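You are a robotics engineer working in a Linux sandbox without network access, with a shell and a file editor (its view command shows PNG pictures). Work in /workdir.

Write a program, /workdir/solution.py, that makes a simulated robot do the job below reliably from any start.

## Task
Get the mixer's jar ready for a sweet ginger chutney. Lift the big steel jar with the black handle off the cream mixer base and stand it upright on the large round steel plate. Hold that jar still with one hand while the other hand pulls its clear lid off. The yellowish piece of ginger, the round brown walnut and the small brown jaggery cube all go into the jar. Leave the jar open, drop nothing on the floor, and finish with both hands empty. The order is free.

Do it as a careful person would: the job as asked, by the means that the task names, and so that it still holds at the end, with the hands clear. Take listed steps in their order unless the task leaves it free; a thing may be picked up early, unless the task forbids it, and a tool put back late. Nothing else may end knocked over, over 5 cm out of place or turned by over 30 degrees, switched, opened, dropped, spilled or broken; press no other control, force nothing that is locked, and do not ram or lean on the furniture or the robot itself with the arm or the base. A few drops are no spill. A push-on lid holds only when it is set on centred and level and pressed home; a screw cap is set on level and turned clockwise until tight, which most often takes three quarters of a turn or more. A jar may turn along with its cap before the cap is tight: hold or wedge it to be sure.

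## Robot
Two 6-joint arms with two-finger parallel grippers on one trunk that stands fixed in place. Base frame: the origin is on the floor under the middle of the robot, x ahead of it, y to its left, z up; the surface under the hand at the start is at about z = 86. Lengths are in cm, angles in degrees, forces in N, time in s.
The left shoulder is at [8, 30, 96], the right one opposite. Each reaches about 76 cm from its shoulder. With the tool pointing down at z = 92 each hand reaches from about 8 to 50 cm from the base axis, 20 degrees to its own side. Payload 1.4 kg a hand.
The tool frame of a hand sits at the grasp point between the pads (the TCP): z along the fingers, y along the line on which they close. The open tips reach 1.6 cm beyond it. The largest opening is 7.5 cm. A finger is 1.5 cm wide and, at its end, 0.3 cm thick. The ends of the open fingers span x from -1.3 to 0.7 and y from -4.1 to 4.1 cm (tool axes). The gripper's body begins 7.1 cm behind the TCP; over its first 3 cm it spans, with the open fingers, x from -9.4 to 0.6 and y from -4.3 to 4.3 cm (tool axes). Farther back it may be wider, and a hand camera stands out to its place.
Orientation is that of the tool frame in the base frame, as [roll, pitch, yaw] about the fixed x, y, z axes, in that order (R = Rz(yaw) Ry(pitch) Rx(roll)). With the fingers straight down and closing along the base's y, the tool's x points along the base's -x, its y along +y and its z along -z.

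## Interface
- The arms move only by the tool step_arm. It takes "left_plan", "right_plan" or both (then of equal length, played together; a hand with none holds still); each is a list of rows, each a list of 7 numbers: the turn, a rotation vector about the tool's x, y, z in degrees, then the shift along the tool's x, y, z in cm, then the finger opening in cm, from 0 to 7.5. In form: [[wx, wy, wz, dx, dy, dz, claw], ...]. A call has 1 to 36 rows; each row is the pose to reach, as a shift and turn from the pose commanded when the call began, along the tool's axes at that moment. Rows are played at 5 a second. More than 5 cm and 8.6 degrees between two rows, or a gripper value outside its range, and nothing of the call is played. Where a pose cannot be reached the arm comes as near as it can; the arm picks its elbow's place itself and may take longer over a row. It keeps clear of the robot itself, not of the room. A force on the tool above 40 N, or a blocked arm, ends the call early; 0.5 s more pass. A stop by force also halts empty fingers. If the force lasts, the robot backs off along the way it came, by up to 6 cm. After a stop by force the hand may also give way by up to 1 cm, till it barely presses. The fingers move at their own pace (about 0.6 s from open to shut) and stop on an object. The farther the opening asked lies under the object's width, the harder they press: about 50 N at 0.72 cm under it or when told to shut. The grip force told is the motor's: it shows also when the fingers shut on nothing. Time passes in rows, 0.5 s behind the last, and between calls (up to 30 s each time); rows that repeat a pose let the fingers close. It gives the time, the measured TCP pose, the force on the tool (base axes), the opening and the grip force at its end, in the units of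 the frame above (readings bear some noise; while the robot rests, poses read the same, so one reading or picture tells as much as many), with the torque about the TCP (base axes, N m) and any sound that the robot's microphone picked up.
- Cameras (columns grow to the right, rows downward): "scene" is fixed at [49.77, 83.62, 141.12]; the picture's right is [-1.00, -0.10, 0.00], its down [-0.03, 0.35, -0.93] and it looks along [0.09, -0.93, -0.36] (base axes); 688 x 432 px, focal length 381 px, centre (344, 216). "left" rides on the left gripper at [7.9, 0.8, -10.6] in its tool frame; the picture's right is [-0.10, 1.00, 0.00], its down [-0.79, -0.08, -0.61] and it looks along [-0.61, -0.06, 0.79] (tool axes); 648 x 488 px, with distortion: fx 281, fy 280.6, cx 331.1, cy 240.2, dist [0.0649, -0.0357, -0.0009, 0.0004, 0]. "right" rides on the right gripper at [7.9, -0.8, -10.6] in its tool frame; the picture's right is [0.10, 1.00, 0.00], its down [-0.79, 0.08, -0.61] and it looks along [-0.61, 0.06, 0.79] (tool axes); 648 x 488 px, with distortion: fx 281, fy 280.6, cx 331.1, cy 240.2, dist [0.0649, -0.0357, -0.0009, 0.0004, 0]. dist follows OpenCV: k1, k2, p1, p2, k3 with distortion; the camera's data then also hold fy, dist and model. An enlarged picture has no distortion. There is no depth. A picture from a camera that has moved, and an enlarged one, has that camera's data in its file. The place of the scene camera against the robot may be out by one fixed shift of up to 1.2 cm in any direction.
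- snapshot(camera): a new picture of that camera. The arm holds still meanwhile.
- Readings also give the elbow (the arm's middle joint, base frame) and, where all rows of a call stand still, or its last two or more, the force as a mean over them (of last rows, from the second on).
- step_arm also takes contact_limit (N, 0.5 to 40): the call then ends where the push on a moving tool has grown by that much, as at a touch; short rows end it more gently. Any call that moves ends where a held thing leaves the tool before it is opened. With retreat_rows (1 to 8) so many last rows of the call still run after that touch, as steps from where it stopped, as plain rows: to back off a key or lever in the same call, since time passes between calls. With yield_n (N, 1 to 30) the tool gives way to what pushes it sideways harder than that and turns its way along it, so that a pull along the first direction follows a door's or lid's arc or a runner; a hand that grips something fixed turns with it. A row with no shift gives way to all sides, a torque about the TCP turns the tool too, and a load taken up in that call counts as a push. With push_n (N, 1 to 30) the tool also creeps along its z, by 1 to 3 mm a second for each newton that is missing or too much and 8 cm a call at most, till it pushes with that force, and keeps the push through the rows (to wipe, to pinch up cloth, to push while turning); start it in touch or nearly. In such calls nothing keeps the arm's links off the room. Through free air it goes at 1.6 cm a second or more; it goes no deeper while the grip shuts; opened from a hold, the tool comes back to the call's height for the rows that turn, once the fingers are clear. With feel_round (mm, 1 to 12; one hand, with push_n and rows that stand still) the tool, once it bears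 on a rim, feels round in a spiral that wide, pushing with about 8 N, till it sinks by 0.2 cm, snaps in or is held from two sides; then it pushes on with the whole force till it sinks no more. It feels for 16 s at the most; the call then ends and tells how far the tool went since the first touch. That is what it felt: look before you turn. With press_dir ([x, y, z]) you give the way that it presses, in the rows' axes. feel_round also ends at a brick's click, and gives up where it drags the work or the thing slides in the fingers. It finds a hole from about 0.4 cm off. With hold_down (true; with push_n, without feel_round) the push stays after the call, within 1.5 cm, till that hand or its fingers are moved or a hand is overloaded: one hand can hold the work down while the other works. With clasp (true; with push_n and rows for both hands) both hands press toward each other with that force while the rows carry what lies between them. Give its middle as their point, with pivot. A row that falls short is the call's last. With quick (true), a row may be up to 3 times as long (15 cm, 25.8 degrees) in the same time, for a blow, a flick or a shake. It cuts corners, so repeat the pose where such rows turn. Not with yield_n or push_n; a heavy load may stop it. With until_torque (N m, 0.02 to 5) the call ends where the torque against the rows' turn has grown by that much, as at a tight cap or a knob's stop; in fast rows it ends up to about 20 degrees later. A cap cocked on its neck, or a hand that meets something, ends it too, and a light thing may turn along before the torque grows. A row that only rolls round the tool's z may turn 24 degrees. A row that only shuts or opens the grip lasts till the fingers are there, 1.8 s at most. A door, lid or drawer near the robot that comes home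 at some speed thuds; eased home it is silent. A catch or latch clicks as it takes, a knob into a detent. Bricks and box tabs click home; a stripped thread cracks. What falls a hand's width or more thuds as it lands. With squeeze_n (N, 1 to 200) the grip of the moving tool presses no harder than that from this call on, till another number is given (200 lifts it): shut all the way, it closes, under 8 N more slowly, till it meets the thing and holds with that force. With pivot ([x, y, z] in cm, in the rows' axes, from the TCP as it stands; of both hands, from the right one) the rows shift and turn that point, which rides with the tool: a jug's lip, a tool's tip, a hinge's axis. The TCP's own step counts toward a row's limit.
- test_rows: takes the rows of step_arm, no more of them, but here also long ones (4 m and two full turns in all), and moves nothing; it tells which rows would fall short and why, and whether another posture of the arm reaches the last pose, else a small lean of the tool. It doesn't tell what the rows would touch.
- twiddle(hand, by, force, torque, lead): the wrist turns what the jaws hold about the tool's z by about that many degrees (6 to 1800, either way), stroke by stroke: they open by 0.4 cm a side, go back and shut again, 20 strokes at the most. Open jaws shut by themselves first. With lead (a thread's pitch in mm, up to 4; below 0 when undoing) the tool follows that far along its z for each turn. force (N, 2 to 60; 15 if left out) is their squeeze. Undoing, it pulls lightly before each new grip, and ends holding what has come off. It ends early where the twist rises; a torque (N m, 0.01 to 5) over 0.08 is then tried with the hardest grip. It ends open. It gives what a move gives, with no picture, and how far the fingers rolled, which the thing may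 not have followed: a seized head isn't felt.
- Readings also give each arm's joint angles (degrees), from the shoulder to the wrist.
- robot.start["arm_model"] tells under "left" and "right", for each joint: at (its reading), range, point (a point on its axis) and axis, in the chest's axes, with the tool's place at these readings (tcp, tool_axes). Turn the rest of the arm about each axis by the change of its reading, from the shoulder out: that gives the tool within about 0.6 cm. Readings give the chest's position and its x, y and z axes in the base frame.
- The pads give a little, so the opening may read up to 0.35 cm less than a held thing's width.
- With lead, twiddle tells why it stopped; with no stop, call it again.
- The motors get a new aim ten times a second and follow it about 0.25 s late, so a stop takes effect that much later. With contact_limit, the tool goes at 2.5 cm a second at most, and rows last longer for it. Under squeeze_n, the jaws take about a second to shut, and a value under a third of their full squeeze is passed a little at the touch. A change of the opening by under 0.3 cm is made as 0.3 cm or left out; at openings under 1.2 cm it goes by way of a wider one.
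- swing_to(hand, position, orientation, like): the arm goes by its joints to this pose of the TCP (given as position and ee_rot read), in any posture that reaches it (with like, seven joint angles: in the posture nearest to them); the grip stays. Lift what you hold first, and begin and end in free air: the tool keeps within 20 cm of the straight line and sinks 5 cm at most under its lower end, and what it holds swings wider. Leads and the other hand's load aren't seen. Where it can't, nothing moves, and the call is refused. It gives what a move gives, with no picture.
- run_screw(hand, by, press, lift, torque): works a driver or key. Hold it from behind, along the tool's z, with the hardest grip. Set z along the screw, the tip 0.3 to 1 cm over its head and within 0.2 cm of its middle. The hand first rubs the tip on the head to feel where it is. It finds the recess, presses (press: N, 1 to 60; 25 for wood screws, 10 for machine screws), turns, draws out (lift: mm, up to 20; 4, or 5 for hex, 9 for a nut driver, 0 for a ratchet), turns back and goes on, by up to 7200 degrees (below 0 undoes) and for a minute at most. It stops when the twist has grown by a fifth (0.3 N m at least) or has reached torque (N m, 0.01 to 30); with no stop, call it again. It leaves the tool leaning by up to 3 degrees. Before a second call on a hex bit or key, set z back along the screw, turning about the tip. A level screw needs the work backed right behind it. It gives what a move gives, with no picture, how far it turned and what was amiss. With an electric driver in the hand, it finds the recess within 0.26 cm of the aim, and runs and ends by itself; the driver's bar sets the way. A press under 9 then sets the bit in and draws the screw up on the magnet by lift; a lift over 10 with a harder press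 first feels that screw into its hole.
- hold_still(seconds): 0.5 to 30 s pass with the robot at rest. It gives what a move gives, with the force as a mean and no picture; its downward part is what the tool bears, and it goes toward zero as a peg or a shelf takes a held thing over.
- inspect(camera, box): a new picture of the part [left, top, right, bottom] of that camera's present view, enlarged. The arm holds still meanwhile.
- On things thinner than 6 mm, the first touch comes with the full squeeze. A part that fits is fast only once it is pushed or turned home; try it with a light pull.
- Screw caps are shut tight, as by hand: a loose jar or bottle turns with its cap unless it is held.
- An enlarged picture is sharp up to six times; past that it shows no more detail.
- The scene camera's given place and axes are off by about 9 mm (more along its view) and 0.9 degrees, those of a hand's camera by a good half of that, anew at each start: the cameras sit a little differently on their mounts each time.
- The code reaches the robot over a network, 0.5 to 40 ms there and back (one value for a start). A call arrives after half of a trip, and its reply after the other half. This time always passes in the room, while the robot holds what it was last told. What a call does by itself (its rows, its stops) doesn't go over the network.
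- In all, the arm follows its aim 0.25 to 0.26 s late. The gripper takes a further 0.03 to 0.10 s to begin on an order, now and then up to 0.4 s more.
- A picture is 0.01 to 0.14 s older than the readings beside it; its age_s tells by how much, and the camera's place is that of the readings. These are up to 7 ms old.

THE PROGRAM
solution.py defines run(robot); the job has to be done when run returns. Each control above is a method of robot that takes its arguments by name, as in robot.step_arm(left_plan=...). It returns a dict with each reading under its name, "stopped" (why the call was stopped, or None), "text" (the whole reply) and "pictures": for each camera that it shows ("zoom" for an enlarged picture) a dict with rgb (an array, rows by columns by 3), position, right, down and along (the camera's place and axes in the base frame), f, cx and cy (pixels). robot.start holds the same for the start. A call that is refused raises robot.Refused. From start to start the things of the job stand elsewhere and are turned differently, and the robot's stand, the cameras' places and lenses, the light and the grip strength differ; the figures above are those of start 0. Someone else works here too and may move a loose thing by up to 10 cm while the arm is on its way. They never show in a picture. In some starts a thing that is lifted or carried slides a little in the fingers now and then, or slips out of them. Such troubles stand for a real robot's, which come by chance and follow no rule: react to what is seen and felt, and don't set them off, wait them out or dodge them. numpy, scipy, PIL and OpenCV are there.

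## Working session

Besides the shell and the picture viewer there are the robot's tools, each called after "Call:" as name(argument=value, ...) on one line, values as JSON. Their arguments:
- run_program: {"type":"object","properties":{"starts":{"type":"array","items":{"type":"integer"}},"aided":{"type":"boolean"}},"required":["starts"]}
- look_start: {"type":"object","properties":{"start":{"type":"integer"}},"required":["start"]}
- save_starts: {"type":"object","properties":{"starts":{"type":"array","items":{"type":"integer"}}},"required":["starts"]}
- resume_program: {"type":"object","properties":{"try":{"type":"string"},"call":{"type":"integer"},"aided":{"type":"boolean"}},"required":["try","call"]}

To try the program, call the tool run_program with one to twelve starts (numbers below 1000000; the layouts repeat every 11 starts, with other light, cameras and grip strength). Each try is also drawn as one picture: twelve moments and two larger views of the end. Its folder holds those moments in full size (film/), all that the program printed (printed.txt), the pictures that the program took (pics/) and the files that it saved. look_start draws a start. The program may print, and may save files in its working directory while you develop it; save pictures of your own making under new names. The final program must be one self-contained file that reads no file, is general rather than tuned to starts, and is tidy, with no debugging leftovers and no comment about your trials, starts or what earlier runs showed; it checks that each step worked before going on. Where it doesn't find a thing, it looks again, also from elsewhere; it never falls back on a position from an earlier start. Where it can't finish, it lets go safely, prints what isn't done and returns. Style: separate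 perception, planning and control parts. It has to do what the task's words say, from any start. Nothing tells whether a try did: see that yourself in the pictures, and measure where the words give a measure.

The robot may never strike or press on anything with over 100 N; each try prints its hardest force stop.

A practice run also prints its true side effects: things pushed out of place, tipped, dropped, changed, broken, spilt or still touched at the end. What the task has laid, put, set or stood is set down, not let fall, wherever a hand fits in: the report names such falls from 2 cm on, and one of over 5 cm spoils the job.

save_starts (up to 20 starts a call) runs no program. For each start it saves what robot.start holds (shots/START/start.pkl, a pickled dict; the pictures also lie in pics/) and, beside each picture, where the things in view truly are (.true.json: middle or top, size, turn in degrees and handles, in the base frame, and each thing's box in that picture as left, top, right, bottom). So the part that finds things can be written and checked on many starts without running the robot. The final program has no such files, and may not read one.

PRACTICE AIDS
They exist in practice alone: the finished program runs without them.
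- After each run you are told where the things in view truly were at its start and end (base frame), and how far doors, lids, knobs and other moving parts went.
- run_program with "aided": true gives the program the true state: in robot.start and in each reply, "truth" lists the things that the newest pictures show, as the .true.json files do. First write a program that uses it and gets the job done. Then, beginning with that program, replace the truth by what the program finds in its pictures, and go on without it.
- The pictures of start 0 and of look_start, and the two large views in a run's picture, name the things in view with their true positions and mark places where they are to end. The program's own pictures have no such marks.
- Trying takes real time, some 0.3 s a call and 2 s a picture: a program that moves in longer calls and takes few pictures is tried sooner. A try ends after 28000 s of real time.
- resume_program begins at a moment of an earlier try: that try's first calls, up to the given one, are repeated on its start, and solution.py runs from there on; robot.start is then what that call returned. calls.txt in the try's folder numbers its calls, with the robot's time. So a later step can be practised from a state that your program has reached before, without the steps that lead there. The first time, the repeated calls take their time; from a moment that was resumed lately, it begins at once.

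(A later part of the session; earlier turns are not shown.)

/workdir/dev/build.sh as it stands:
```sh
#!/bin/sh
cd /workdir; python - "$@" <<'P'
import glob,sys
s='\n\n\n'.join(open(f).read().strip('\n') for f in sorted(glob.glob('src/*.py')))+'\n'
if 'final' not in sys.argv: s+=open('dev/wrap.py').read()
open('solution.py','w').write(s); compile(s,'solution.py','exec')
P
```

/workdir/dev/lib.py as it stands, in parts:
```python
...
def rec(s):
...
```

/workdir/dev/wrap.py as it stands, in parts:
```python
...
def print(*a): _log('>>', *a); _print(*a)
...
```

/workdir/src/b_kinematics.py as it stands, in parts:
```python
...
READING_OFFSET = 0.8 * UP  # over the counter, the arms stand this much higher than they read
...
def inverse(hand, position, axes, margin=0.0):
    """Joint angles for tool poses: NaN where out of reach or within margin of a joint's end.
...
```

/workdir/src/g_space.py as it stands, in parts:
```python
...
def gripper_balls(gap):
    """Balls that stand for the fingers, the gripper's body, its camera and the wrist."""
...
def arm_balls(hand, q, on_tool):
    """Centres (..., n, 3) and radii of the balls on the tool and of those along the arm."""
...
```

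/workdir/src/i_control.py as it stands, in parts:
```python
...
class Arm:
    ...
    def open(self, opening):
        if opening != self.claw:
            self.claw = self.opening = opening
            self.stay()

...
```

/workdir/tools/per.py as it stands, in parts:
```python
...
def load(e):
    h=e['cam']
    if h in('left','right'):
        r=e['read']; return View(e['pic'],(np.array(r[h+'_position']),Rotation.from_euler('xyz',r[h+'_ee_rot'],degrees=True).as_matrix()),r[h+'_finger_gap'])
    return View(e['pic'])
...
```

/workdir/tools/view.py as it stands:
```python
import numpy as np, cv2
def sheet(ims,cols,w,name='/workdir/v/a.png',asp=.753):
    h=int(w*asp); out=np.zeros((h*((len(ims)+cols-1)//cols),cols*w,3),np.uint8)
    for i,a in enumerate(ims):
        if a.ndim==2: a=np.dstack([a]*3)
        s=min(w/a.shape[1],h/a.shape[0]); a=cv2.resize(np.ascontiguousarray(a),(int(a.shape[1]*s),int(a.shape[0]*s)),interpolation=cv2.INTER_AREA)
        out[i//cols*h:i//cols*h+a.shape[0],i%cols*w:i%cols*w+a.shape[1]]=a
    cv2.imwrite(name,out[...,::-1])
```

```bash
cd /workdir && cat src/e_outline.py
```

```text
# ======================================================================================
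# Perception: the jar, its lid and the plate, by their outlines
#
# An outline is a pair (points, tangents) about the thing's foot, as seen from an eye.
# ======================================================================================

COARSE, FINE = 0.55, 0.2  # how far an edge may lie off an outline


def arc(radius, height, middle, span, count):
    angles = middle + span * ((np.arange(count) + 0.5) / count - 0.5)
    return radius * toward(angles) + height * UP, toward(angles + 90)


def stroke(start, end, count):
    share = (np.arange(count)[:, None] + 0.5) / count
    return start + share * (end - start), np.tile(unit(end - start), (count, 1))


def joined(parts):
    return tuple(np.concatenate(column) for column in zip(*parts))


def flanks(eye, lower, upper, count):
    """Both sides of a cone between two (radius, height) circles."""
    half = np.degrees(np.arccos(min(0.99, upper[0] / level_length(eye))))
    sides = toward(bearing(eye) + np.array([half, -half]))
    return joined(stroke(lower[0] * side + lower[1] * UP, upper[0] * side + upper[1] * UP, count)
                  for side in sides)


def hidden_by_jar(eye, points):
    sight = points - eye
    share = np.clip(-(sight[:, :2] @ eye[:2]) / (sight[:, :2] ** 2).sum(1), 0, 1)
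    nearest = eye + share[:, None] * sight
    return (level_length(nearest) < JAR_RADIUS) & (nearest[:, 2] < JAR_HEIGHT + 1)


def plate_outline(eye):
    return joined([arc(PLATE_RADIUS, PLATE_HEIGHT, 0, 360, 64),
                   arc(10.9, 0.35, bearing(eye) + 180, 200, 16)])


def lid_outline(eye):
    front = bearing(eye)
    parts = [arc(LID_RADIUS, 0, front, 160, 14), arc(LID_RADIUS, 1, front, 160, 10),
             flanks(eye, (LID_RADIUS, 0), (LID_RADIUS, 1), 1)]
    if eye[2] > 0:
        parts += [flanks(eye, (KNOB_RADIUS, 2.8), (KNOB_RADIUS, 3.8), 2),
                  arc(1.5, LID_HEIGHT, front + 180, 80, 3)]
    return joined(parts)


def handle_spine(eye, yaw):
    """The middle line of the handle's three bars, as far as the jar doesn't hide it."""
    out, low, high = toward(yaw), HANDLE_LOW * UP, HANDLE_HIGH * UP
    points, tangents = joined([
        stroke(HANDLE_REACH * out + low + UP, HANDLE_REACH * out + high - UP, 10),
        stroke(7 * out + high, 9.5 * out + high, 4), stroke(6.6 * out + low, 9.5 * out + low, 4)])
    seen = ~hidden_by_jar(eye, points)
    return points[seen], tangents[seen]


@dataclass
class Jar:
    foot: np.ndarray
    yaw: float = None  # the way its handle points
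    lidded: bool = True
    seated: bool = True  # on the mixer base

    @property
    def floor(self):
        return MIXER_SEAT_Z if self.seated else PLATE_FLOOR_Z

    def outline(self, eye):
        front = bearing(eye)
        parts = [flanks(eye, (6.0, 4.6), (JAR_RADIUS, 14.6), 14)]
        if self.lidded:
            points, tangents = lid_outline(eye - JAR_HEIGHT * UP)
            parts.append((points + JAR_HEIGHT * UP, tangents))
        else:
            parts.append(arc(6.5, JAR_HEIGHT, front, 360 if eye[2] > JAR_HEIGHT else 140, 32))
        if self.seated:
            parts += [arc(5.6, 0, front, 130, 10), arc(5.4, 1.4, front, 130, 10)]
        else:
            parts += [arc(JAR_FOOT_RADIUS, 0, front, 150, 14)]
        return joined(parts)


def edge_support(view, outline, near, places, blur):
    """For places close to near: summed edge strength along the outline, and its points in view.

    Edges count when they lie within about blur (cm) of the outline.
    """
    points, tangents = outline
    spread = blur * view.focal[0] / np.linalg.norm(near + points.mean(0) - view.position)
    edges = view.edges(min(EDGE_SPREADS, key=lambda option: abs(np.log(option / spread))))
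    along = view.project(near + points + 0.1 * tangents) - view.project(near + points)
    normal = np.rint(np.arctan2(along[:, 0], -along[:, 1]) * EDGE_DIRECTIONS / np.pi).astype(int)
    rows, columns = view.index(view.project(places[:, None] + points))
    seen = view.clear[rows, columns]
    return (edges[rows, columns, normal % EDGE_DIRECTIONS] / 255 * seen).sum(1), seen.sum(1)


def outline_match(views, model, near, places, blur):
    """How well (0 to 1) a thing at each place fits the views; what is out of sight counts little."""
    total, weight = np.zeros(len(places)), np.full(len(places), 10.0)
    for view in views:
        if unit(near - view.position) @ view.axes[:, 2] > 0.2:
            outline = model(view.position - near)
            strength, seen = edge_support(view, outline, near, places, blur)
            unseen = 0.5 * (len(outline[0]) - seen) / len(views)
            total += strength + 0.2 * unseen
            weight += seen + unseen
    return total / weight


def lattice(extents, steps):
    lines = [np.arange(-np.ceil(extent / step), np.ceil(extent / step) + 1) * step
             for extent, step in zip(extents, np.broadcast_to(steps, 3))]
    return np.stack(np.meshgrid(*lines), -1).reshape(-1, 3)


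def refine_place(views, model, place, slack):
    """Best place nearby, with a height that may be out by slack, and its match."""
    height = place[2]
    for step, blur in ((0.4, COARSE), (0.2, FINE), (0.08, FINE)):
        places = place + lattice((4 * step, 4 * step, 2 * step), step)
        match = outline_match(views, model, place, places, blur)
        best = np.argmax(match - 0.03 * ((places[:, 2] - height) / slack) ** 2)
        place = places[best]
    return place, match[best]


def locate(views, model, around, radius, slack=0.5):
    """Place and match of a thing within radius of a point, at about that point's height."""
    nearest = min(np.linalg.norm(view.position - around) for view in views) + radius
    cells = lattice((min(radius, 5), min(radius, 5), 0), np.clip(nearest / 60, 0.4, 1.25))
    tiles = lattice((max(radius - 5, 0), max(radius - 5, 0), 0), 11)
    tiles = around + tiles[level_length(tiles) < radius + 5]
    places = np.concatenate([tile + cells for tile in tiles])
    match = np.concatenate([outline_match(views, model, tile, tile + cells, COARSE) for tile in tiles])
    peaks = []
    for _ in range(3):
        peak = places[match.argmax()]
        match[level_length(places - peak) < 1.6] = 0
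        peaks.append(refine_place(views, model, peak, slack))
    return max(peaks, key=lambda found: found[1])


def apparent_place(view, model, place):
    """Where one view alone shows a thing that is about at place; None if it doesn't show it well."""
    if view.shows(place + model(view.position - place)[0]).mean() < 0.5:
        return None
    sight = unit(place + 5 * UP - view.position)
    aside = unit(np.cross(sight, UP))
    frame = np.array([aside, np.cross(aside, sight), 2.5 * sight])
    best = place
    for step, blur in ((0.3, COARSE), (0.12, FINE), (0.04, FINE)):
        places = best + lattice(np.array([6, 6, 3]) * step, step) @ frame
        match = outline_match([view], model, best, places, blur)
        match -= 0.03 * np.log1p((((places - place) @ np.linalg.inv(frame)) ** 2).sum(1))
        best = places[match.argmax()]
    return best if match.max() > 0.33 else None


def handle_evidence(view, foot, yaw):
    """How much speaks for a dark bar with two edges where the handle would be."""
    points, tangents = handle_spine(view.position - foot, yaw)
    aside = HANDLE_RADIUS * unit(np.cross(tangents, foot + points - view.position))
    evidence = 0.0
    for side in (aside, -aside) if len(points) else ():
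        strength, seen = edge_support(view, (points + side, tangents), foot, foot[None], FINE)
        outer, inner = (view.index(view.project(foot + points + share * side)) for share in (1.6, 0.5))
        contrast = np.log((view.rgb[outer].mean(1) + 10) / (view.rgb[inner].mean(1) + 10))
        evidence += strength[0] - 0.4 * seen[0] + contrast.clip(-0.6, 0.4) @ (view.clear[outer] & view.clear[inner])
    return evidence


def handle_yaw(views, jar):
    """The likeliest yaw of the jar's handle; a hidden handle speaks neither for nor against one."""
    yaws = np.arange(-180, 180, 1.5)
    evidence = np.zeros(len(yaws)) if jar.yaw is None else 4 * np.exp(-(wrap(yaws - jar.yaw) / 25) ** 2)
    for view in views:
        foot = apparent_place(view, jar.outline, jar.foot)
        if foot is not None:
            evidence += [handle_evidence(view, foot, yaw) for yaw in yaws]
    return float(bearing(np.exp(evidence - evidence.max()) @ toward(yaws)))


def find_jar(views, guesses, radius, least_match):
    """The jar, as that of the guesses which fits best within radius; None if none fits."""
    found = [locate(views, jar.outline, at_height(jar.foot, jar.floor), radius) for jar in guesses]
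    (foot, match), jar = max(zip(found, guesses), key=lambda option: option[0][1])
    return replace(jar, foot=foot) if match > least_match else None


def find_plate(views, around, radius, least_match):
    place, match = locate(views, plate_outline, at_height(around, COUNTER_Z), radius)
    return place if match > least_match else None
```

```bash
cd /workdir && dev/build.sh && wc -l solution.py
```

```text
2152 solution.py
```

Call:
run_program(starts=[34,35,37,38,41,44], aided=true)

```text
start 34: the program ran to its end; ended at 303 s after 166 calls; force stops 0; side effects: mixer jar tipped; steel plate was pushed out of place; steel plate is still touched; picture: runs/019_start34/film.png
truly, at the start (base frame, cm): big mixer jar middle [66.8, -16.5, 108.5], turned 119.0 degrees; steel plate middle [59.4, 8.4, 86.8], turned 179.0 degrees; ginger middle [56.3, 38.7, 87.1], turned 136.0 degrees; walnut middle [58.2, 30.4, 87.5], turned -26.0 degrees; jaggery cube middle [65.3, 25.1, 87.1], turned -128.0 degrees; mixer grinder middle [68.2, -18.6, 94.2], turned 119.0 degrees; spice top drawer middle [63.5, -32.2, 66.4], slid to 0.0 (shut 0.0, open 40.0); plate top drawer middle [63.4, 23.8, 63.1], slid to 0.0 (shut 0.0, open 40.0); mixer grinder cord middle [76.8, -19.0, 86.9]; steel tumbler middle [79.7, 37.1, 90.3], turned 179.0 degrees; lime middle [76.4, 49.7, 87.8], turned -58.0 degrees; big mixer jar lid middle [68.0, -18.7, 118.0], turned 119.0 degrees; mixer speed knob middle [78.1, -13.1, 91.9], turned to -60.0 degrees (shut -60.0, open 60.0); lime middle [76.0, 55.2, 88.0], turned -46.0 degrees
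truly, at the end (base frame, cm): big mixer jar middle [71.9, 12.6, 91.8], turned 139.0 degrees; steel plate middle [64.8, 8.3, 86.8], turned 173.0 degrees; ginger middle [56.3, 38.7, 87.1], turned 136.0 degrees; walnut middle [58.2, 30.4, 87.5], turned -26.0 degrees; jaggery cube middle [65.3, 25.1, 87.1], turned -128.0 degrees; big mixer jar lid middle [78.3, 19.0, 95.7], turned 139.0 degrees; steel tumbler middle [79.7, 37.1, 90.3], turned 179.0 degrees; plate top drawer middle [63.4, 23.8, 63.1], slid to 0.0 (shut 0.0, open 40.0); puri press middle [94.9, 12.8, 87.8], turned -91.0 degrees; puri press lid middle [95.1, 25.5, 100.7], turned to 105.0 degrees (shut 0.0, open 105.0); lime middle [76.4, 49.7, 87.8], turned -58.0 degrees; mixer grinder middle [68.2, -18.6, 94.2], turned 119.0 degrees; lime middle [76.0, 55.2, 88.0], turned -46.0 degrees; lime half middle [83.9, 52.6, 87.2], turned -91.0 degrees; lime half middle [89.9, 52.5, 87.2], turned -91.0 degrees; tall steel tumbler middle [106.3, 0.8, 91.5], turned 179.0 degrees
truly, parts that move: spice top drawer slides from 0 (shut) to 400 (open) mm: 0 at the start, 0 to 0 on the way, 0 at the end; plate top drawer slides from 0 (shut) to 400 (open) mm: 0 at the start, 0 to 0 on the way, 0 at the end; mixer speed knob turns from -60 (shut) to 60 (open) degrees: -60 at the start, -60 to -60 on the way, -60 at the end; puri press lid turns from 0 (shut) to 105 (open) degrees: 105 at the start, 105 to 105 on the way, 105 at the end
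Setback in trying to pull the lid off: something is in the way of the right hand.
Setback in trying to pull the lid off: something is in the way of the left hand.
Trouble in clearing the left hand: the left arm has no free way.
Trouble in clearing the left hand: the left arm has no free way.
Trouble in clearing the left hand: the left arm has no free way.
Trouble in clearing the left hand: the left arm has no free way.
Not done: pull the lid off; put the ginger into the jar; put the walnut into the jar; put the jaggery cube into the jar.

start 35: the program ran to its end; ended at 450 s after 221 calls; force stops 0; side effects: mixer jar tipped; mixer jar/cap on the floor; picture: runs/019_start35/film.png
truly, at the start (base frame, cm): big mixer jar middle [67.2, -10.6, 108.5], turned 125.0 degrees; steel plate middle [57.4, 13.4, 86.8], turned -175.0 degrees; ginger middle [62.5, 50.3, 87.1], turned 170.0 degrees; walnut middle [48.5, 48.3, 87.5], turned -96.0 degrees; jaggery cube middle [47.9, 39.2, 87.1], turned -59.0 degrees; plate top drawer middle [59.9, 29.2, 63.1], slid to 0.0 (shut 0.0, open 40.0); spice top drawer middle [65.5, -26.5, 66.4], slid to 0.0 (shut 0.0, open 40.0); mixer grinder middle [68.8, -12.6, 94.2], turned 125.0 degrees; steel tumbler middle [74.8, 44.0, 90.3], turned -175.0 degrees; lime middle [70.3, 56.2, 87.8], turned -52.0 degrees; mixer grinder cord middle [77.4, -12.1, 86.9]; lime middle [69.3, 61.6, 88.0], turned -40.0 degrees; big mixer jar lid middle [68.7, -12.7, 118.0], turned 125.0 degrees
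truly, at the end (base frame, cm): steel plate middle [54.8, 15.7, 86.8], turned -177.0 degrees; ginger middle [62.5, 50.3, 87.1], turned 170.0 degrees; walnut middle [48.5, 48.3, 87.5], turned -96.0 degrees; jaggery cube middle [48.3, 39.6, 87.1], turned -59.0 degrees; mixer grinder middle [68.8, -12.6, 94.2], turned 125.0 degrees
truly, parts that move: plate top drawer slides from 0 (shut) to 400 (open) mm: 0 at the start, 0 to 0 on the way, 0 at the end; spice top drawer slides from 0 (shut) to 400 (open) mm: 0 at the start, 0 to 0 on the way, 0 at the end; mixer speed knob turns from -60 (shut) to 60 (open) degrees: -60 at the start, -60 to -60 on the way, -60 at the end; cutlery top drawer slides from 0 (shut) to 400 (open) mm: 0 at the start, 0 to 0 on the way, 0 at the end; puri press lid turns from 0 (shut) to 105 (open) degrees: 105 at the start, 105 to 105 on the way, 105 at the end
Setback in trying to pull the lid off: something is in the way of the right hand.
Setback in trying to stand the jar on the plate: something is in the way of the right hand.
Not done: stand the jar on the plate; pull the lid off; put the ginger into the jar; put the walnut into the jar; put the jaggery cube into the jar.

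start 37: the program ran to its end; ended at 216 s after 89 calls; force stops 0; side effects: none; picture: runs/019_start37/film.png
truly, at the start (base frame, cm): big mixer jar middle [67.4, -30.6, 108.5], turned 113.0 degrees; steel plate middle [75.2, -5.1, 86.8], turned 79.0 degrees; ginger middle [76.1, 17.8, 87.1], turned 85.0 degrees; walnut middle [59.0, 3.2, 87.5], turned 92.0 degrees; jaggery cube middle [66.3, 23.1, 87.1], turned -154.0 degrees; mixer grinder middle [68.6, -32.9, 94.2], turned 113.0 degrees; spice top drawer middle [62.4, -45.8, 66.4], slid to 0.0 (shut 0.0, open 40.0); mixer grinder cord middle [77.1, -34.2, 86.9]; mixer speed knob middle [79.1, -28.4, 91.9], turned to -60.0 degrees (shut -60.0, open 60.0); big mixer jar lid middle [68.4, -33.0, 118.0], turned 113.0 degrees; plate top drawer middle [68.4, 9.8, 63.1], slid to 0.0 (shut 0.0, open 40.0)
truly, at the end (base frame, cm): big mixer jar middle [67.5, -30.6, 108.5], turned 113.0 degrees; steel plate middle [75.2, -5.1, 86.8], turned 79.0 degrees; ginger middle [76.1, 17.8, 87.1], turned 85.0 degrees; walnut middle [59.0, 3.2, 87.5], turned 92.0 degrees; jaggery cube middle [66.3, 23.1, 87.1], turned -154.0 degrees; big mixer jar lid middle [68.5, -33.0, 118.0], turned 113.0 degrees; mixer grinder middle [68.6, -32.9, 94.2], turned 113.0 degrees
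truly, parts that move: spice top drawer slides from 0 (shut) to 400 (open) mm: 0 at the start, 0 to 0 on the way, 0 at the end; mixer speed knob turns from -60 (shut) to 60 (open) degrees: -60 at the start, -60 to -60 on the way, -60 at the end; plate top drawer slides from 0 (shut) to 400 (open) mm: 0 at the start, 0 to 0 on the way, 0 at the end; puri press lid turns from 0 (shut) to 105 (open) degrees: 105 at the start, 105 to 105 on the way, 105 at the end
Setback in trying to stand the jar on the plate: found no way to carry the jar.
Setback in trying to stand the jar on the plate: found no way to carry the jar.
Not done: stand the jar on the plate; pull the lid off; put the walnut into the jar; put the jaggery cube into the jar; put the ginger into the jar.

start 38: the program ran to its end; ended at 625 s after 281 calls; force stops 0; side effects: none; picture: runs/019_start38/film.png
truly, at the start (base frame, cm): big mixer jar middle [72.2, -26.9, 108.5], turned 124.0 degrees; steel plate middle [62.6, -2.7, 86.8], turned -176.0 degrees; ginger middle [72.7, 16.8, 87.1], turned -17.0 degrees; walnut middle [66.8, 26.2, 87.5], turned -106.0 degrees; jaggery cube middle [59.0, 14.8, 87.1], turned -49.0 degrees; mixer grinder middle [73.8, -28.8, 94.2], turned 124.0 degrees; spice top drawer middle [70.2, -42.7, 66.4], slid to 0.0 (shut 0.0, open 40.0); steel tumbler middle [80.4, 27.7, 90.3], turned -176.0 degrees; plate top drawer middle [65.3, 13.1, 63.1], slid to 0.0 (shut 0.0, open 40.0); mixer grinder cord middle [82.3, -28.5, 86.9]; mixer speed knob middle [83.2, -22.4, 91.9], turned to -60.0 degrees (shut -60.0, open 60.0); big mixer jar lid middle [73.6, -28.9, 118.0], turned 124.0 degrees
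truly, at the end (base frame, cm): big mixer jar middle [63.7, 0.4, 93.9], turned 78.0 degrees; steel plate middle [62.6, -2.7, 86.8], turned -176.0 degrees
truly, parts that move: spice top drawer slides from 0 (shut) to 400 (open) mm: 0 at the start, 0 to 0 on the way, 0 at the end; plate top drawer slides from 0 (shut) to 400 (open) mm: 0 at the start, 0 to 0 on the way, 0 at the end; mixer speed knob turns from -60 (shut) to 60 (open) degrees: -60 at the start, -60 to -60 on the way, -60 at the end; puri press lid turns from 0 (shut) to 105 (open) degrees: 105 at the start, 105 to 105 on the way, 105 at the end; cutlery top drawer slides from 0 (shut) to 400 (open) mm: 0 at the start, 0 to 0 on the way, 0 at the end; lime press plunger slides from 0 (shut) to 78 (open) mm: -0 at the start, -0 to -0 on the way, -0 at the end
Done: the jar stands open on the plate, with all in it.

start 41: the program ran to its end; ended at 538 s after 247 calls; force stops 0; side effects: none; picture: runs/019_start41/film.png
truly, at the start (base frame, cm): big mixer jar middle [66.2, -30.1, 108.5], turned 113.0 degrees; steel plate middle [67.3, -3.5, 86.8], turned -97.0 degrees; ginger middle [64.4, 18.3, 87.1], turned -21.0 degrees; walnut middle [60.1, 28.8, 87.5], turned -75.0 degrees; jaggery cube middle [54.5, 14.7, 87.1], turned 130.0 degrees; mixer grinder middle [67.4, -32.3, 94.2], turned 113.0 degrees; spice top drawer middle [61.3, -45.3, 66.4], slid to 0.0 (shut 0.0, open 40.0); mixer grinder cord middle [75.9, -33.6, 86.9]; mixer speed knob middle [77.9, -27.8, 91.9], turned to -60.0 degrees (shut -60.0, open 60.0); big mixer jar lid middle [67.2, -32.4, 118.0], turned 113.0 degrees; plate top drawer middle [67.2, 10.4, 63.1], slid to 0.0 (shut 0.0, open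 40.0); lime middle [82.8, 34.7, 87.8], turned -64.0 degrees
truly, at the end (base frame, cm): big mixer jar middle [65.3, -0.1, 93.9], turned 148.0 degrees; steel plate middle [67.3, -3.5, 86.8], turned -97.0 degrees; mixer grinder middle [67.4, -32.3, 94.2], turned 113.0 degrees
truly, parts that move: spice top drawer slides from 0 (shut) to 400 (open) mm: 0 at the start, 0 to 0 on the way, 0 at the end; mixer speed knob turns from -60 (shut) to 60 (open) degrees: -60 at the start, -60 to -60 on the way, -60 at the end; plate top drawer slides from 0 (shut) to 400 (open) mm: 0 at the start, 0 to 0 on the way, 0 at the end; puri press lid turns from 0 (shut) to 105 (open) degrees: 105 at the start, 105 to 105 on the way, 105 at the end; cutlery top drawer slides from 0 (shut) to 400 (open) mm: 0 at the start, 0 to 0 on the way, 0 at the end
Done: the jar stands open on the plate, with all in it.

start 44: the program ran to its end; ended at 447 s after 209 calls; force stops 0; side effects: mixer jar tipped; mixer jar/cap on the floor; steel plate was pushed out of place; mixer jar/cap was dropped, not set down; mixer jar was dropped, not set down; picture: runs/019_start44/film.png
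truly, at the start (base frame, cm): big mixer jar middle [63.9, -25.5, 108.5], turned 116.0 degrees; steel plate middle [57.9, -0.2, 86.8], turned 176.0 degrees; ginger middle [77.3, 14.8, 87.1], turned -114.0 degrees; walnut middle [54.1, 31.6, 87.5], turned 63.0 degrees; jaggery cube middle [67.8, 14.4, 87.1], turned -87.0 degrees; mixer grinder middle [65.2, -27.7, 94.2], turned 116.0 degrees; spice top drawer middle [59.7, -40.9, 66.4], slid to 0.0 (shut 0.0, open 40.0); mixer grinder cord middle [73.7, -28.5, 86.9]; mixer speed knob middle [75.4, -22.7, 91.9], turned to -60.0 degrees (shut -60.0, open 60.0); plate top drawer middle [62.8, 15.0, 63.1], slid to 0.0 (shut 0.0, open 40.0); big mixer jar lid middle [65.0, -27.8, 118.0], turned 116.0 degrees; lime middle [77.3, 40.1, 87.8], turned -61.0 degrees; steel tumbler middle [79.9, 27.3, 90.3], turned 176.0 degrees; lime middle [77.2, 45.6, 88.0], turned -49.0 degrees; spice third drawer middle [59.7, -40.9, 49.8], slid to 0.0 (shut 0.0, open 40.0)
truly, at the end (base frame, cm): steel plate middle [54.6, 10.7, 86.8], turned -171.0 degrees; ginger middle [77.3, 14.8, 87.1], turned -114.0 degrees; walnut middle [55.5, 32.9, 87.4], turned 85.0 degrees; jaggery cube middle [67.8, 14.4, 87.1], turned -87.0 degrees
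truly, parts that move: spice top drawer slides from 0 (shut) to 400 (open) mm: 0 at the start, 0 to 0 on the way, 0 at the end; mixer speed knob turns from -60 (shut) to 60 (open) degrees: -60 at the start, -60 to -60 on the way, -60 at the end; plate top drawer slides from 0 (shut) to 400 (open) mm: 0 at the start, 0 to 0 on the way, 0 at the end; spice third drawer slides from 0 (shut) to 400 (open) mm: 0 at the start, 0 to 0 on the way, 0 at the end; puri press lid turns from 0 (shut) to 105 (open) degrees: 105 at the start, 105 to 105 on the way, 105 at the end; lime press plunger slides from 0 (shut) to 78 (open) mm: -0 at the start, -0 to -0 on the way, -0 at the end; cutlery top drawer slides from 0 (shut) to 400 (open) mm: 0 at the start, 0 to 0 on the way, 0 at the end; spice mill crank turns from 0 (shut) to 360 (open) degrees: -0 at the start, -0 to -0 on the way, -0 at the end
Setback in trying to pull the lid off: something is in the way of the right hand.
Setback in trying to stand the jar on the plate: found no way to carry the jar.
Not done: stand the jar on the plate; pull the lid off; put the walnut into the jar; put the jaggery cube into the jar; put the ginger into the jar.
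```

```bash
cd /workdir/runs && for s in 34 35 44; do echo == $s; grep -v "loc \|gap" 019_start$s/trace.txt | head -32 | cut -c1-190; done
```

```text
== 34
 34   map n16 g[56.4 37.4] f5 t0.2 w[57.8 29. ] f2 t0.3 j[65.2 23.7] f2 t0.2 clutter 2921 579
 34 MOVE_JAR [] cpu 28
 44   jar [ 67.4 -19.9 101. ] 118 lid 1 true [ 68.  -18.7 101. ] 119.0 tilt 0
 50   plate [58.9  7.2 86. ] True true [59.4, 8.4, 86.8] 179.0
 52   jar [ 67.4 -19.9 101. ] 118 lid 1 true [ 68.  -18.7 101. ] 119.0 tilt 0
 55   in r [ 62.8 -10.2 108.7] hd 28 p 18 err [-0.1  0.   0.1] trim 0.0 c 1.3
 62   plate [59.   7.2 86. ] True true [59.4, 8.4, 86.8] 179.0
 65   let_go r [50.  13.3 94.3] err [0.  0.1 0.1]
 68 OPEN_JAR [] cpu 38
 91   map n10 g[61.8  8.6] f12 t0.1 w[58.  29.1] f3 t0.4 j[65.5 23.9] f3 t0.2 clutter 2779 369
101   jar [59.   7.3 86.4] 149 lid 1 true [59.3  8.5 86.4] 150.0 tilt 0
103   jar [59.   7.2 86.4] 149 lid 1 true [59.3  8.5 86.4] 150.0 tilt 0
106   in l [50.3 13.2 94.1] hd 39 p 18 err [-0.2  0.1 -0. ] trim 0.0 c 1.3
111   !! ['right hand out of reach, approached as far as the arm can: row 2 (row 2: the arm would meet the other arm; short by 0.7 cm and 1.0 degrees)']
111 >> Setback in trying to pull the lid off: something is in the way of the right hand.
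111 CLEAR_HANDS [] cpu 50
111   let_go l [50.2 13.3 94.1] err [ 0. -0.  0.]
112   !! ['left hand out of reach, approached as far as the arm can: row 4 (row 4: the arm would meet the other arm; short by 0.4 cm and 1.0 degrees)']
113   !! ['left hand out of reach, approached as far as the arm can: row 2 (row 2: the arm would meet the other arm; short by 0.7 cm and 1.0 degrees)']
114   !! ['left hand out of reach, approached as far as the arm can: row 3 (row 3: the arm would meet the other arm; short by 0.9 cm and 2.0 degrees)']
114   let_go r [ 54.2   3.8 108.2] err [-4.8 -3.4  3.2]
115   !! ['right hand out of reach, approached as far as the arm can: row 2 (row 2: the arm would meet the other arm; short by 0.6 cm and 0.0 degrees)']
116   !! ['right hand out of reach, approached as far as the arm can: row 1 (row 1: the arm would meet the other arm; short by 0.8 cm and 1.0 degrees)']
116 OPEN_JAR [] cpu 50
118   !! ['left hand out of reach, approached as far as the arm can: row 1 (row 1: the arm would meet the other arm; short by 0.8 cm and 1.0 degrees)']
120   !! ['left hand out of reach, approached as far as the arm can: row 1 (row 1: the arm would meet the other arm; short by 0.5 cm and 1.0 degrees)']
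122   !! ['left hand out of reach, approached as far as the arm can: row 1 (row 1: the arm would meet the other arm; short by 0.5 cm and 1.0 degrees)']
124   !! ['left hand out of reach, approached as far as the arm can: row 1 (row 1: the arm would meet the other arm; short by 0.8 cm and 1.0 degrees)']
126   !! ['left hand out of reach, approached as far as the arm can: row 1 (row 1: the arm would meet the other arm; short by 0.9 cm and 1.0 degrees)']
128   !! ['left hand out of reach, approached as far as the arm can: row 3 (row 3: the arm would meet the other arm; short by 1.5 cm and 1.0 degrees)']
130   !! ['right hand out of reach, approached as far as the arm can: row 1 (row 1: the arm would meet the other arm; short by 0.8 cm and 1.0 degrees)']
132   !! ['right hand out of reach, approached as far as the arm can: row 1 (row 1: the arm would meet the other arm; short by 0.8 cm and 1.0 degrees)']
== 35
 34   map n16 g[62.2 50.2] f6 t0.1 w[48.8 49.7] f3 t0.2 j[48.2 39.7] f1 t0.2 clutter 3504 666
 34 MOVE_JAR [] cpu 30
 40   jar [ 68.3 -12.7 101. ] 124 lid 1 true [ 68.7 -12.7 101. ] 125.0 tilt 0
 46   plate [57.  13.6 86. ] True true [57.4, 13.4, 86.8] -175.0
 48   jar [ 68.4 -12.8 101. ] 124 lid 1 true [ 68.7 -12.7 101. ] 125.0 tilt 0
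 51   in r [ 62.8  -3.5 108.7] hd 34 p 18 err [-0.1  0.   0. ] trim 0.0 c 1.3
 58   plate [56.9 13.7 86. ] True true [57.4, 13.4, 86.8] -175.0
 61   let_go r [47.6 18.7 94.4] err [ 0.1 -0.   0.3]
 64 OPEN_JAR [] cpu 39
 87   map n10 g[61.9 50.6] f11 t0.2 w[48.  49.1] f4 t0.5 j[47.6 39.7] f7 t0.6 clutter 3316 461
 97   jar [56.6 14.4 86.4] 156 lid 1 true [57.1 13.9 86.4] 156.0 tilt 0
 99   jar [56.7 14.3 86.4] 156 lid 1 true [57.1 13.9 86.4] 156.0 tilt 0
102   in l [47.2 19.1 94.1] hd 46 p 18 err [ 0. -0.  0.] trim 0.0 c 1.3
107   !! ['right hand out of reach, approached as far as the arm can: row 2 (row 2: the arm would meet the other arm; short by 0.4 cm and 0.0 degrees)']
107 >> Setback in trying to pull the lid off: something is in the way of the right hand.
107 CLEAR_HANDS [] cpu 50
107   let_go l [47.3 19.1 94. ] err [-0.  0. -0.]
109   !! ['left hand out of reach, approached as far as the arm can: row 2 (row 2: the arm would meet the other arm; short by 0.6 cm and 0.0 degrees)']
110   !! ['left hand out of reach, approached as far as the arm can: row 2 (row 2: the arm would meet the other arm; short by 0.4 cm and 1.0 degrees)']
110   let_go r [ 52.2  10.6 107.9] err [-4.5 -3.7  3. ]
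111   !! ['right hand out of reach, approached as far as the arm can: row 5 (row 5: the arm would meet the other arm; short by 0.7 cm and 0.0 degrees)']
112   !! ['right hand out of reach, approached as far as the arm can: row 1 (row 1: the arm would meet the other arm; short by 0.8 cm and 1.0 degrees)']
112 OPEN_JAR [] cpu 51
114   !! ['left hand out of reach, approached as far as the arm can: row 1 (row 1: the arm would meet the other arm; short by 1.0 cm and 1.0 degrees)']
118   !! ['left hand out of reach, approached as far as the arm can: row 7 (row 7: joint 6 at its end (1 is at the shoulder); short by 1.4 cm and 2.0 degrees)', 'heard: thud']
120   !! ['left hand out of reach, approached as far as the arm can: row 2 (row 2: joint 6 at its end (1 is at the shoulder); short by 0.8 cm and 1.0 degrees)']
122   !! ["left hand out of reach, approached as far as the arm can: row 2 (row 2: the arm would meet the robot's body; short by 1.0 cm and 1.0 degrees)"]
124   !! ['left hand out of reach, approached as far as the arm can: row 12 (row 12: the arm would meet the other arm; short by 2.1 cm and 2.0 degrees)']
126   !! ['right hand out of reach, approached as far as the arm can: row 4 (row 4: the arm is stretched; short by 0.5 cm and 1.0 degrees)']
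128   !! ['right hand out of reach, approached as far as the arm can: row 2 (row 2: the arm is stretched; short by 1.6 cm and 2.0 degrees)']
130   !! ['right hand out of reach, approached as far as the arm can: row 4 (row 4: the arm would meet the other arm; short by 3.0 cm and 4.0 degrees)']
132   !! ['right hand out of reach, approached as far as the arm can: row 1 (row 1: the arm would meet the other arm; short by 0.8 cm and 1.0 degrees)']
== 44
 34   map n16 g[76.  16.2] f4 t0.1 w[53.  32.4] f4 t0.3 j[67.1 15.3] f2 t0.1 clutter 2856 534
 34 MOVE_JAR [] cpu 31
 44   jar [ 65.  -26.7 101. ] 117 lid 1 true [ 65.  -27.8 101. ] 116.0 tilt 0
 50   plate [57.2  0.7 86. ] True true [57.9, -0.2, 86.8] 176.0
 52   jar [ 65.1 -26.7 101. ] 117 lid 1 true [ 65.  -27.8 101. ] 116.0 tilt 0
 55   in r [ 60.7 -16.8 108.7] hd 27 p 18 err [-0.3 -0.1 -0. ] trim 0.0 c 1.3
 62   plate [57.3  0.7 86. ] True true [57.9, -0.2, 86.8] 176.0
 64   let_go r [48.1  7.2 94.5] err [-0.3  0.2  0.2]
 67 OPEN_JAR [] cpu 42
 90   map n10 g[75.9 16.1] f4 t0.1 w[53.  32.5] f4 t0.5 j[67.4 15.5] f2 t0.2 clutter 2975 402
100   jar [56.8  1.3 86.4] 147 lid 1 true [57.3  0.4 86.4] 147.0 tilt 0
102   jar [56.8  1.3 86.4] 148 lid 1 true [57.3  0.4 86.4] 147.0 tilt 0
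105   in l [48.1  7.4 94.1] hd 38 p 18 err [ 0.1 -0.  -0.3] trim 0.0 c 1.3
107   !! ['right hand out of reach, approached as far as the arm can: row 15 (row 15: the arm would meet the other arm; short by 1.1 cm and 1.0 degrees)']
110   !! ['right hand out of reach, approached as far as the arm can: row 2 (row 2: the arm would meet the other arm; short by 0.7 cm and 1.0 degrees)']
111   !! ['right hand out of reach, approached as far as the arm can: row 2 (row 2: the arm would meet the other arm; short by 0.7 cm and 1.0 degrees)']
112   !! ['right hand out of reach, approached as far as the arm can: row 2 (row 2: the arm would meet the other arm; short by 0.7 cm and 1.0 degrees)']
113   !! ['right hand out of reach, approached as far as the arm can: row 2 (row 2: the arm would meet the other arm; short by 0.7 cm and 0.0 degrees)']
113 >> Setback in trying to pull the lid off: something is in the way of the right hand.
113 CLEAR_HANDS [] cpu 53
113   let_go l [48.2  7.4 93.7] err [-0.  0. -0.]
115   !! ['left hand out of reach, approached as far as the arm can: row 2 (row 2: the arm would meet the other arm; short by 0.4 cm and 0.0 degrees)']
116   !! ['left hand out of reach, approached as far as the arm can: row 4 (row 4: the arm would meet the other arm; short by 1.8 cm and 5.0 degrees)']
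116   let_go r [ 51.4  -2.9 108.9] err [-5.4 -4.2  3.7]
118   !! ['right hand out of reach, approached as far as the arm can: row 8 (row 8: joint 4 at its end (1 is at the shoulder); short by 1.2 cm and 1.0 degrees)']
118 OPEN_JAR [] cpu 54
120   !! ['left hand out of reach, approached as far as the arm can: row 7 (row 7: the arm is stretched; short by 1.8 cm and 2.0 degrees)']
126   !! ['heard: thud, thud']
128   !! ['left hand out of reach, approached as far as the arm can: row 7 (row 7: joint 6 at its end (1 is at the shoulder); short by 0.9 cm and 1.0 degrees)']
130   !! ['left hand out of reach, approached as far as the arm can: row 1 (row 1: joint 6 at its end (1 is at the shoulder); short by 0.5 cm and 0.0 degrees)']
132   !! ['right hand out of reach, approached as far as the arm can: row 9 (row 9: joint 4 at its end (1 is at the shoulder); short by 3.0 cm and 3.0 degrees)']
134   !! ['right hand out of reach, approached as far as the arm can: row 2 (row 2: joint 4 at its end (1 is at the shoulder); short by 0.8 cm and 1.0 degrees)']
```

View /workdir/runs/019_start34/film.png

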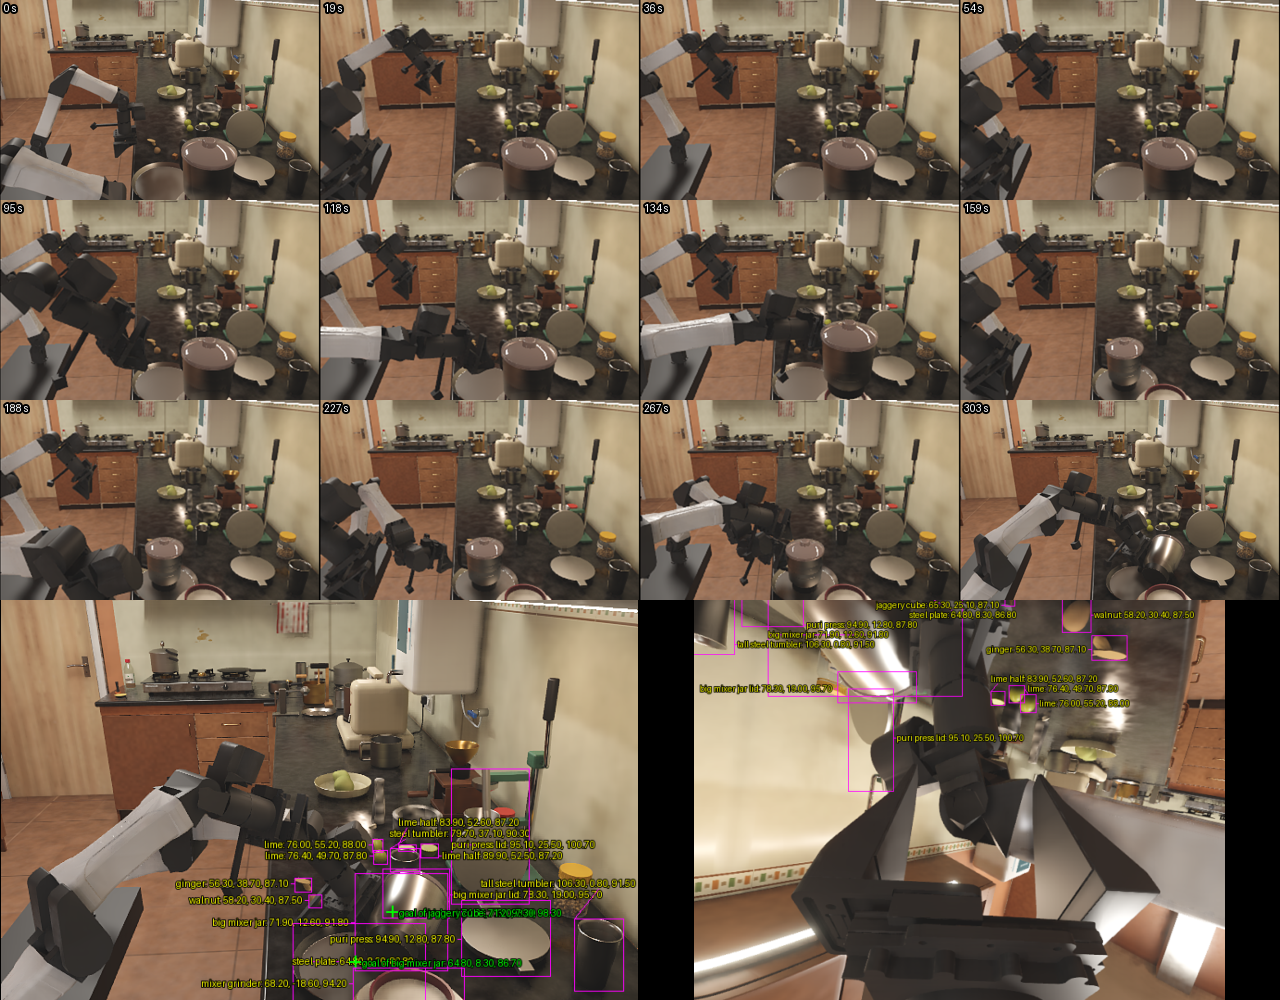

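```bash
cd /workdir/dev && cat lib.py | head -40; cat > t40.py <<'E'
exec(open('/workdir/dev/lib.py').read())
def rj(r,h): return inverse(h,np.array(r[h+'_position'])+READING_OFFSET,Rotation.from_euler('xyz',r[h+'_ee_rot'],degrees=True).as_matrix(),None)
def gapm(ql,qr,gl,gr):
    a,ra=arm_balls('left',ql,gripper_balls(gl)); b,rb=arm_balls('right',qr,gripper_balls(gr))
    d=np.linalg.norm(a[:,None]-b,axis=-1)-ra[:,None]-rb; i,j=np.unravel_index(d.argmin(),d.shape); return d.min(),i-len(a),j-len(b)
for s,rng in ((34,range(107,114)),(35,range(103,109)),(44,range(106,112)),(38,None),(41,None)):
    L=pickle.load(open(f'../runs/019_start{s}/rec.pkl','rb'))
    if rng is None:
        print(s,min((gapm(rj(r,'left'),rj(r,'right'),r['left_finger_gap'],r['right_finger_gap']),i) for i,(n,k,r) in enumerate(L) if 'left_position' in r)); continue
    for i in rng:
        n,k,r=L[i]
        if 'left_position' in r: print(s,i,n,gapm(rj(r,'left'),rj(r,'right'),r['left_finger_gap'],r['right_finger_gap']),'reach' in r['text'])
print(L[110][2]['text'], L[110][2].keys())
E
python t40.py
```

```text
import sys,glob,pickle,time,os
sys.path.append('/workdir/tools'); os.path.exists('/workdir/v/a.png') and os.remove('/workdir/v/a.png')
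from view import sheet
for _f in sorted(glob.glob('/workdir/src/*.py')): exec(compile(open(_f).read(),_f,'exec'))
np.set_printoptions(precision=1,suppress=True,linewidth=200)
STARTS=[11,12,13,15,16,17,18,19,20,21]
def rec(s):
    if isinstance(s,int):
        L=pickle.load(open(f'/workdir/data/r{s}.pkl','rb'))
        for n,kw,r in L:
            for p in r['pictures'].values(): p['rgb']=cv2.imdecode(p['rgb'],1)
        return L
    L=pickle.load(open(f'/workdir/runs/{s}/rec.pkl','rb')); F=sorted((f for f in glob.glob(f'/workdir/runs/{s}/pics/*.png') if '/000_' not in f),key=lambda f:int(f.split('/')[-1].split('_')[0]))
    for f,p in zip(F,[p for n,kw,r in L[1:] for p in r['pictures'].values()]): p['rgb']=cv2.imread(f)[...,::-1].copy()
    return L
def rpose(r,h): return np.array(r[h+'_position'])+READING_OFFSET,Rotation.from_euler('xyz',r[h+'_ee_rot'],degrees=True).as_matrix()
def truths(L):
    T={}
    for n,kw,r in L:
        for t in r.get('truth') or []: T.setdefault(t['name']+(str(t['size'][0]) if t['name']=='lime' else ''),t)
    return T
def jar_truth(T):
    j=T['big mixer jar']; return np.array(j['centre'])-2.55*toward(j['yaw'])-7.5*UP,j['yaw']
def views(L):
    out=[]; last=L[0][2]
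    for i,(n,kw,r) in enumerate(L):
        if 'left_position' in r: last=r
        if n in('snapshot','inspect') and kw['camera'] in HANDS:
            h=kw['camera']; v=View(list(r['pictures'].values())[0],h,inverse(h,*rpose(last,h),None),last[h+'_finger_gap']); v.truth=r.get('truth'); v.call=i; out.append(v)
    return out
def anchors(v,T):
    out=[]; im=cv2.GaussianBlur(v.rgb.astype(np.float32),(0,0),.7); R,G,B=im[...,0],im[...,1],im[...,2]
    for names,w in ((['walnut','jaggery cube'],np.minimum(R-1.3*B,4*(R-G))),([n for n in T if n in('lime3.5','lime4.0')],np.minimum(G-1.3*B,4*(G-.85*R)))):
        n,lab,st,ce=cv2.connectedComponentsWithStats((w>18).astype(np.uint8))
        for nm in names:
            X=np.array(T[nm]['centre']); p=v.project(X); d=np.linalg.norm(X-v.position); a=(281*T[nm]['size'][0]/d)**2*.85/max(.01,(X-v.position)@v.axes[:,2]/d)**3
            ok=[i for i in range(1,n) if .6*a<st[i,4]<1.7*a and np.linalg.norm(ce[i]-p)<281*2.5/d and v.clear[lab==i].all() and .7<st[i,2]/st[i,3]<1.45]
            if len(ok)==1: out.append((nm,X,v.local_rays(ce[ok[0]])))
    return out
def calibrated(s,n=16,L=None):
34 107 step_arm (np.float64(28.3538497214524), np.int64(-6), np.int64(-77)) False
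34 108 step_arm (np.float64(2.8433077881081035), np.int64(-16), np.int64(-19)) False
34 110 step_arm (np.float64(2.740954526477677), np.int64(-16), np.int64(-19)) False
34 111 step_arm (np.float64(2.740954526477677), np.int64(-16), np.int64(-19)) True
34 112 step_arm (np.float64(2.7555562511151797), np.int64(-16), np.int64(-19)) True
34 113 step_arm (np.float64(2.7555562511151797), np.int64(-16), np.int64(-19)) True
35 103 step_arm (np.float64(32.81194764219884), np.int64(-6), np.int64(-77)) False
35 104 step_arm (np.float64(2.5865600119589773), np.int64(-16), np.int64(-19)) False
35 106 step_arm (np.float64(2.435085291271279), np.int64(-16), np.int64(-19)) False
35 107 step_arm (np.float64(2.274229938477478), np.int64(-16), np.int64(-19)) True
35 108 step_arm (np.float64(2.2464397174249298), np.int64(-16), np.int64(-19)) False
44 106 step_arm (np.float64(22.140091002381887), np.int64(-6), np.int64(-77)) False
44 107 step_arm (np.float64(3.9539221192047878), np.int64(-56), np.int64(-149)) True
44 109 step_arm (np.float64(4.020026158340311), np.int64(-3), np.int64(-19)) False
44 110 step_arm (np.float64(4.020026158340311), np.int64(-3), np.int64(-19)) True
44 111 step_arm (np.float64(4.020026158340311), np.int64(-3), np.int64(-19)) True
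38 ((np.float64(5.041277253277473), np.int64(-23), np.int64(-145)), 136)
41 ((np.float64(2.5873807956567125), np.int64(-56), np.int64(-65)), 109)
time_s: 242.0
left_position: [58.5, 4.01, 94.82]
left_ee_rot: [178.7, 73.0, -153.2]
left_ft_force: [-2.6, 2.5, 0.3]
left_mean force: [-3.23, 2.42, 0.29]
left_moment: [0.18, 0.04, 0.11]
left_finger_gap: 1.56
left_grasp_force: 53.6
left_joint angles: [39.7, 46.6, 0.0, 70.0, 12.5, 152.5, 35.4]
left_elbow: [22.3, 16.51, 114.09]
right_position: [67.15, -0.78, 106.59]
right_ee_rot: [-173.0, 69.0, -134.2]
right_ft_force: [-3.3, -1.6, -0.2]
right_mean force: [-2.37, -1.17, 0.97]
right_moment: [-0.03, 0.02, 0.03]
right_finger_gap: 3.27
right_grasp_force: 54.2
right_joint angles: [22.5, 53.6, 0.0, 32.4, 25.5, 75.3, -8.4]
right_elbow: [27.5, -21.11, 111.6]
right joints allow a turn about the tool's z of: [50.0, -60.0]
chest position: [-0.01, 0.01, 96.0]
chest axes: [[1.0, 0.0, 0.0001], [0.0, 1.0, 0.0], [-0.0001, 0.0, 1.0]] dict_keys(['stopped', 'text', 'time_s', 'left_position', 'left_ee_rot', 'left_ft_force', 'left_mean force', 'left_moment', 'left_finger_gap', 'left_grasp_force', 'left_joint angles', 'left_elbow', 'right_position', 'right_ee_rot', 'right_ft_force', 'right_mean force', 'right_moment', 'right_finger_gap', 'right_grasp_force', 'right_joint angles', 'right_elbow', "right joints allow a turn about the tool's z of", 'chest position', 'chest axes', 'truth', 'pictures'])
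```

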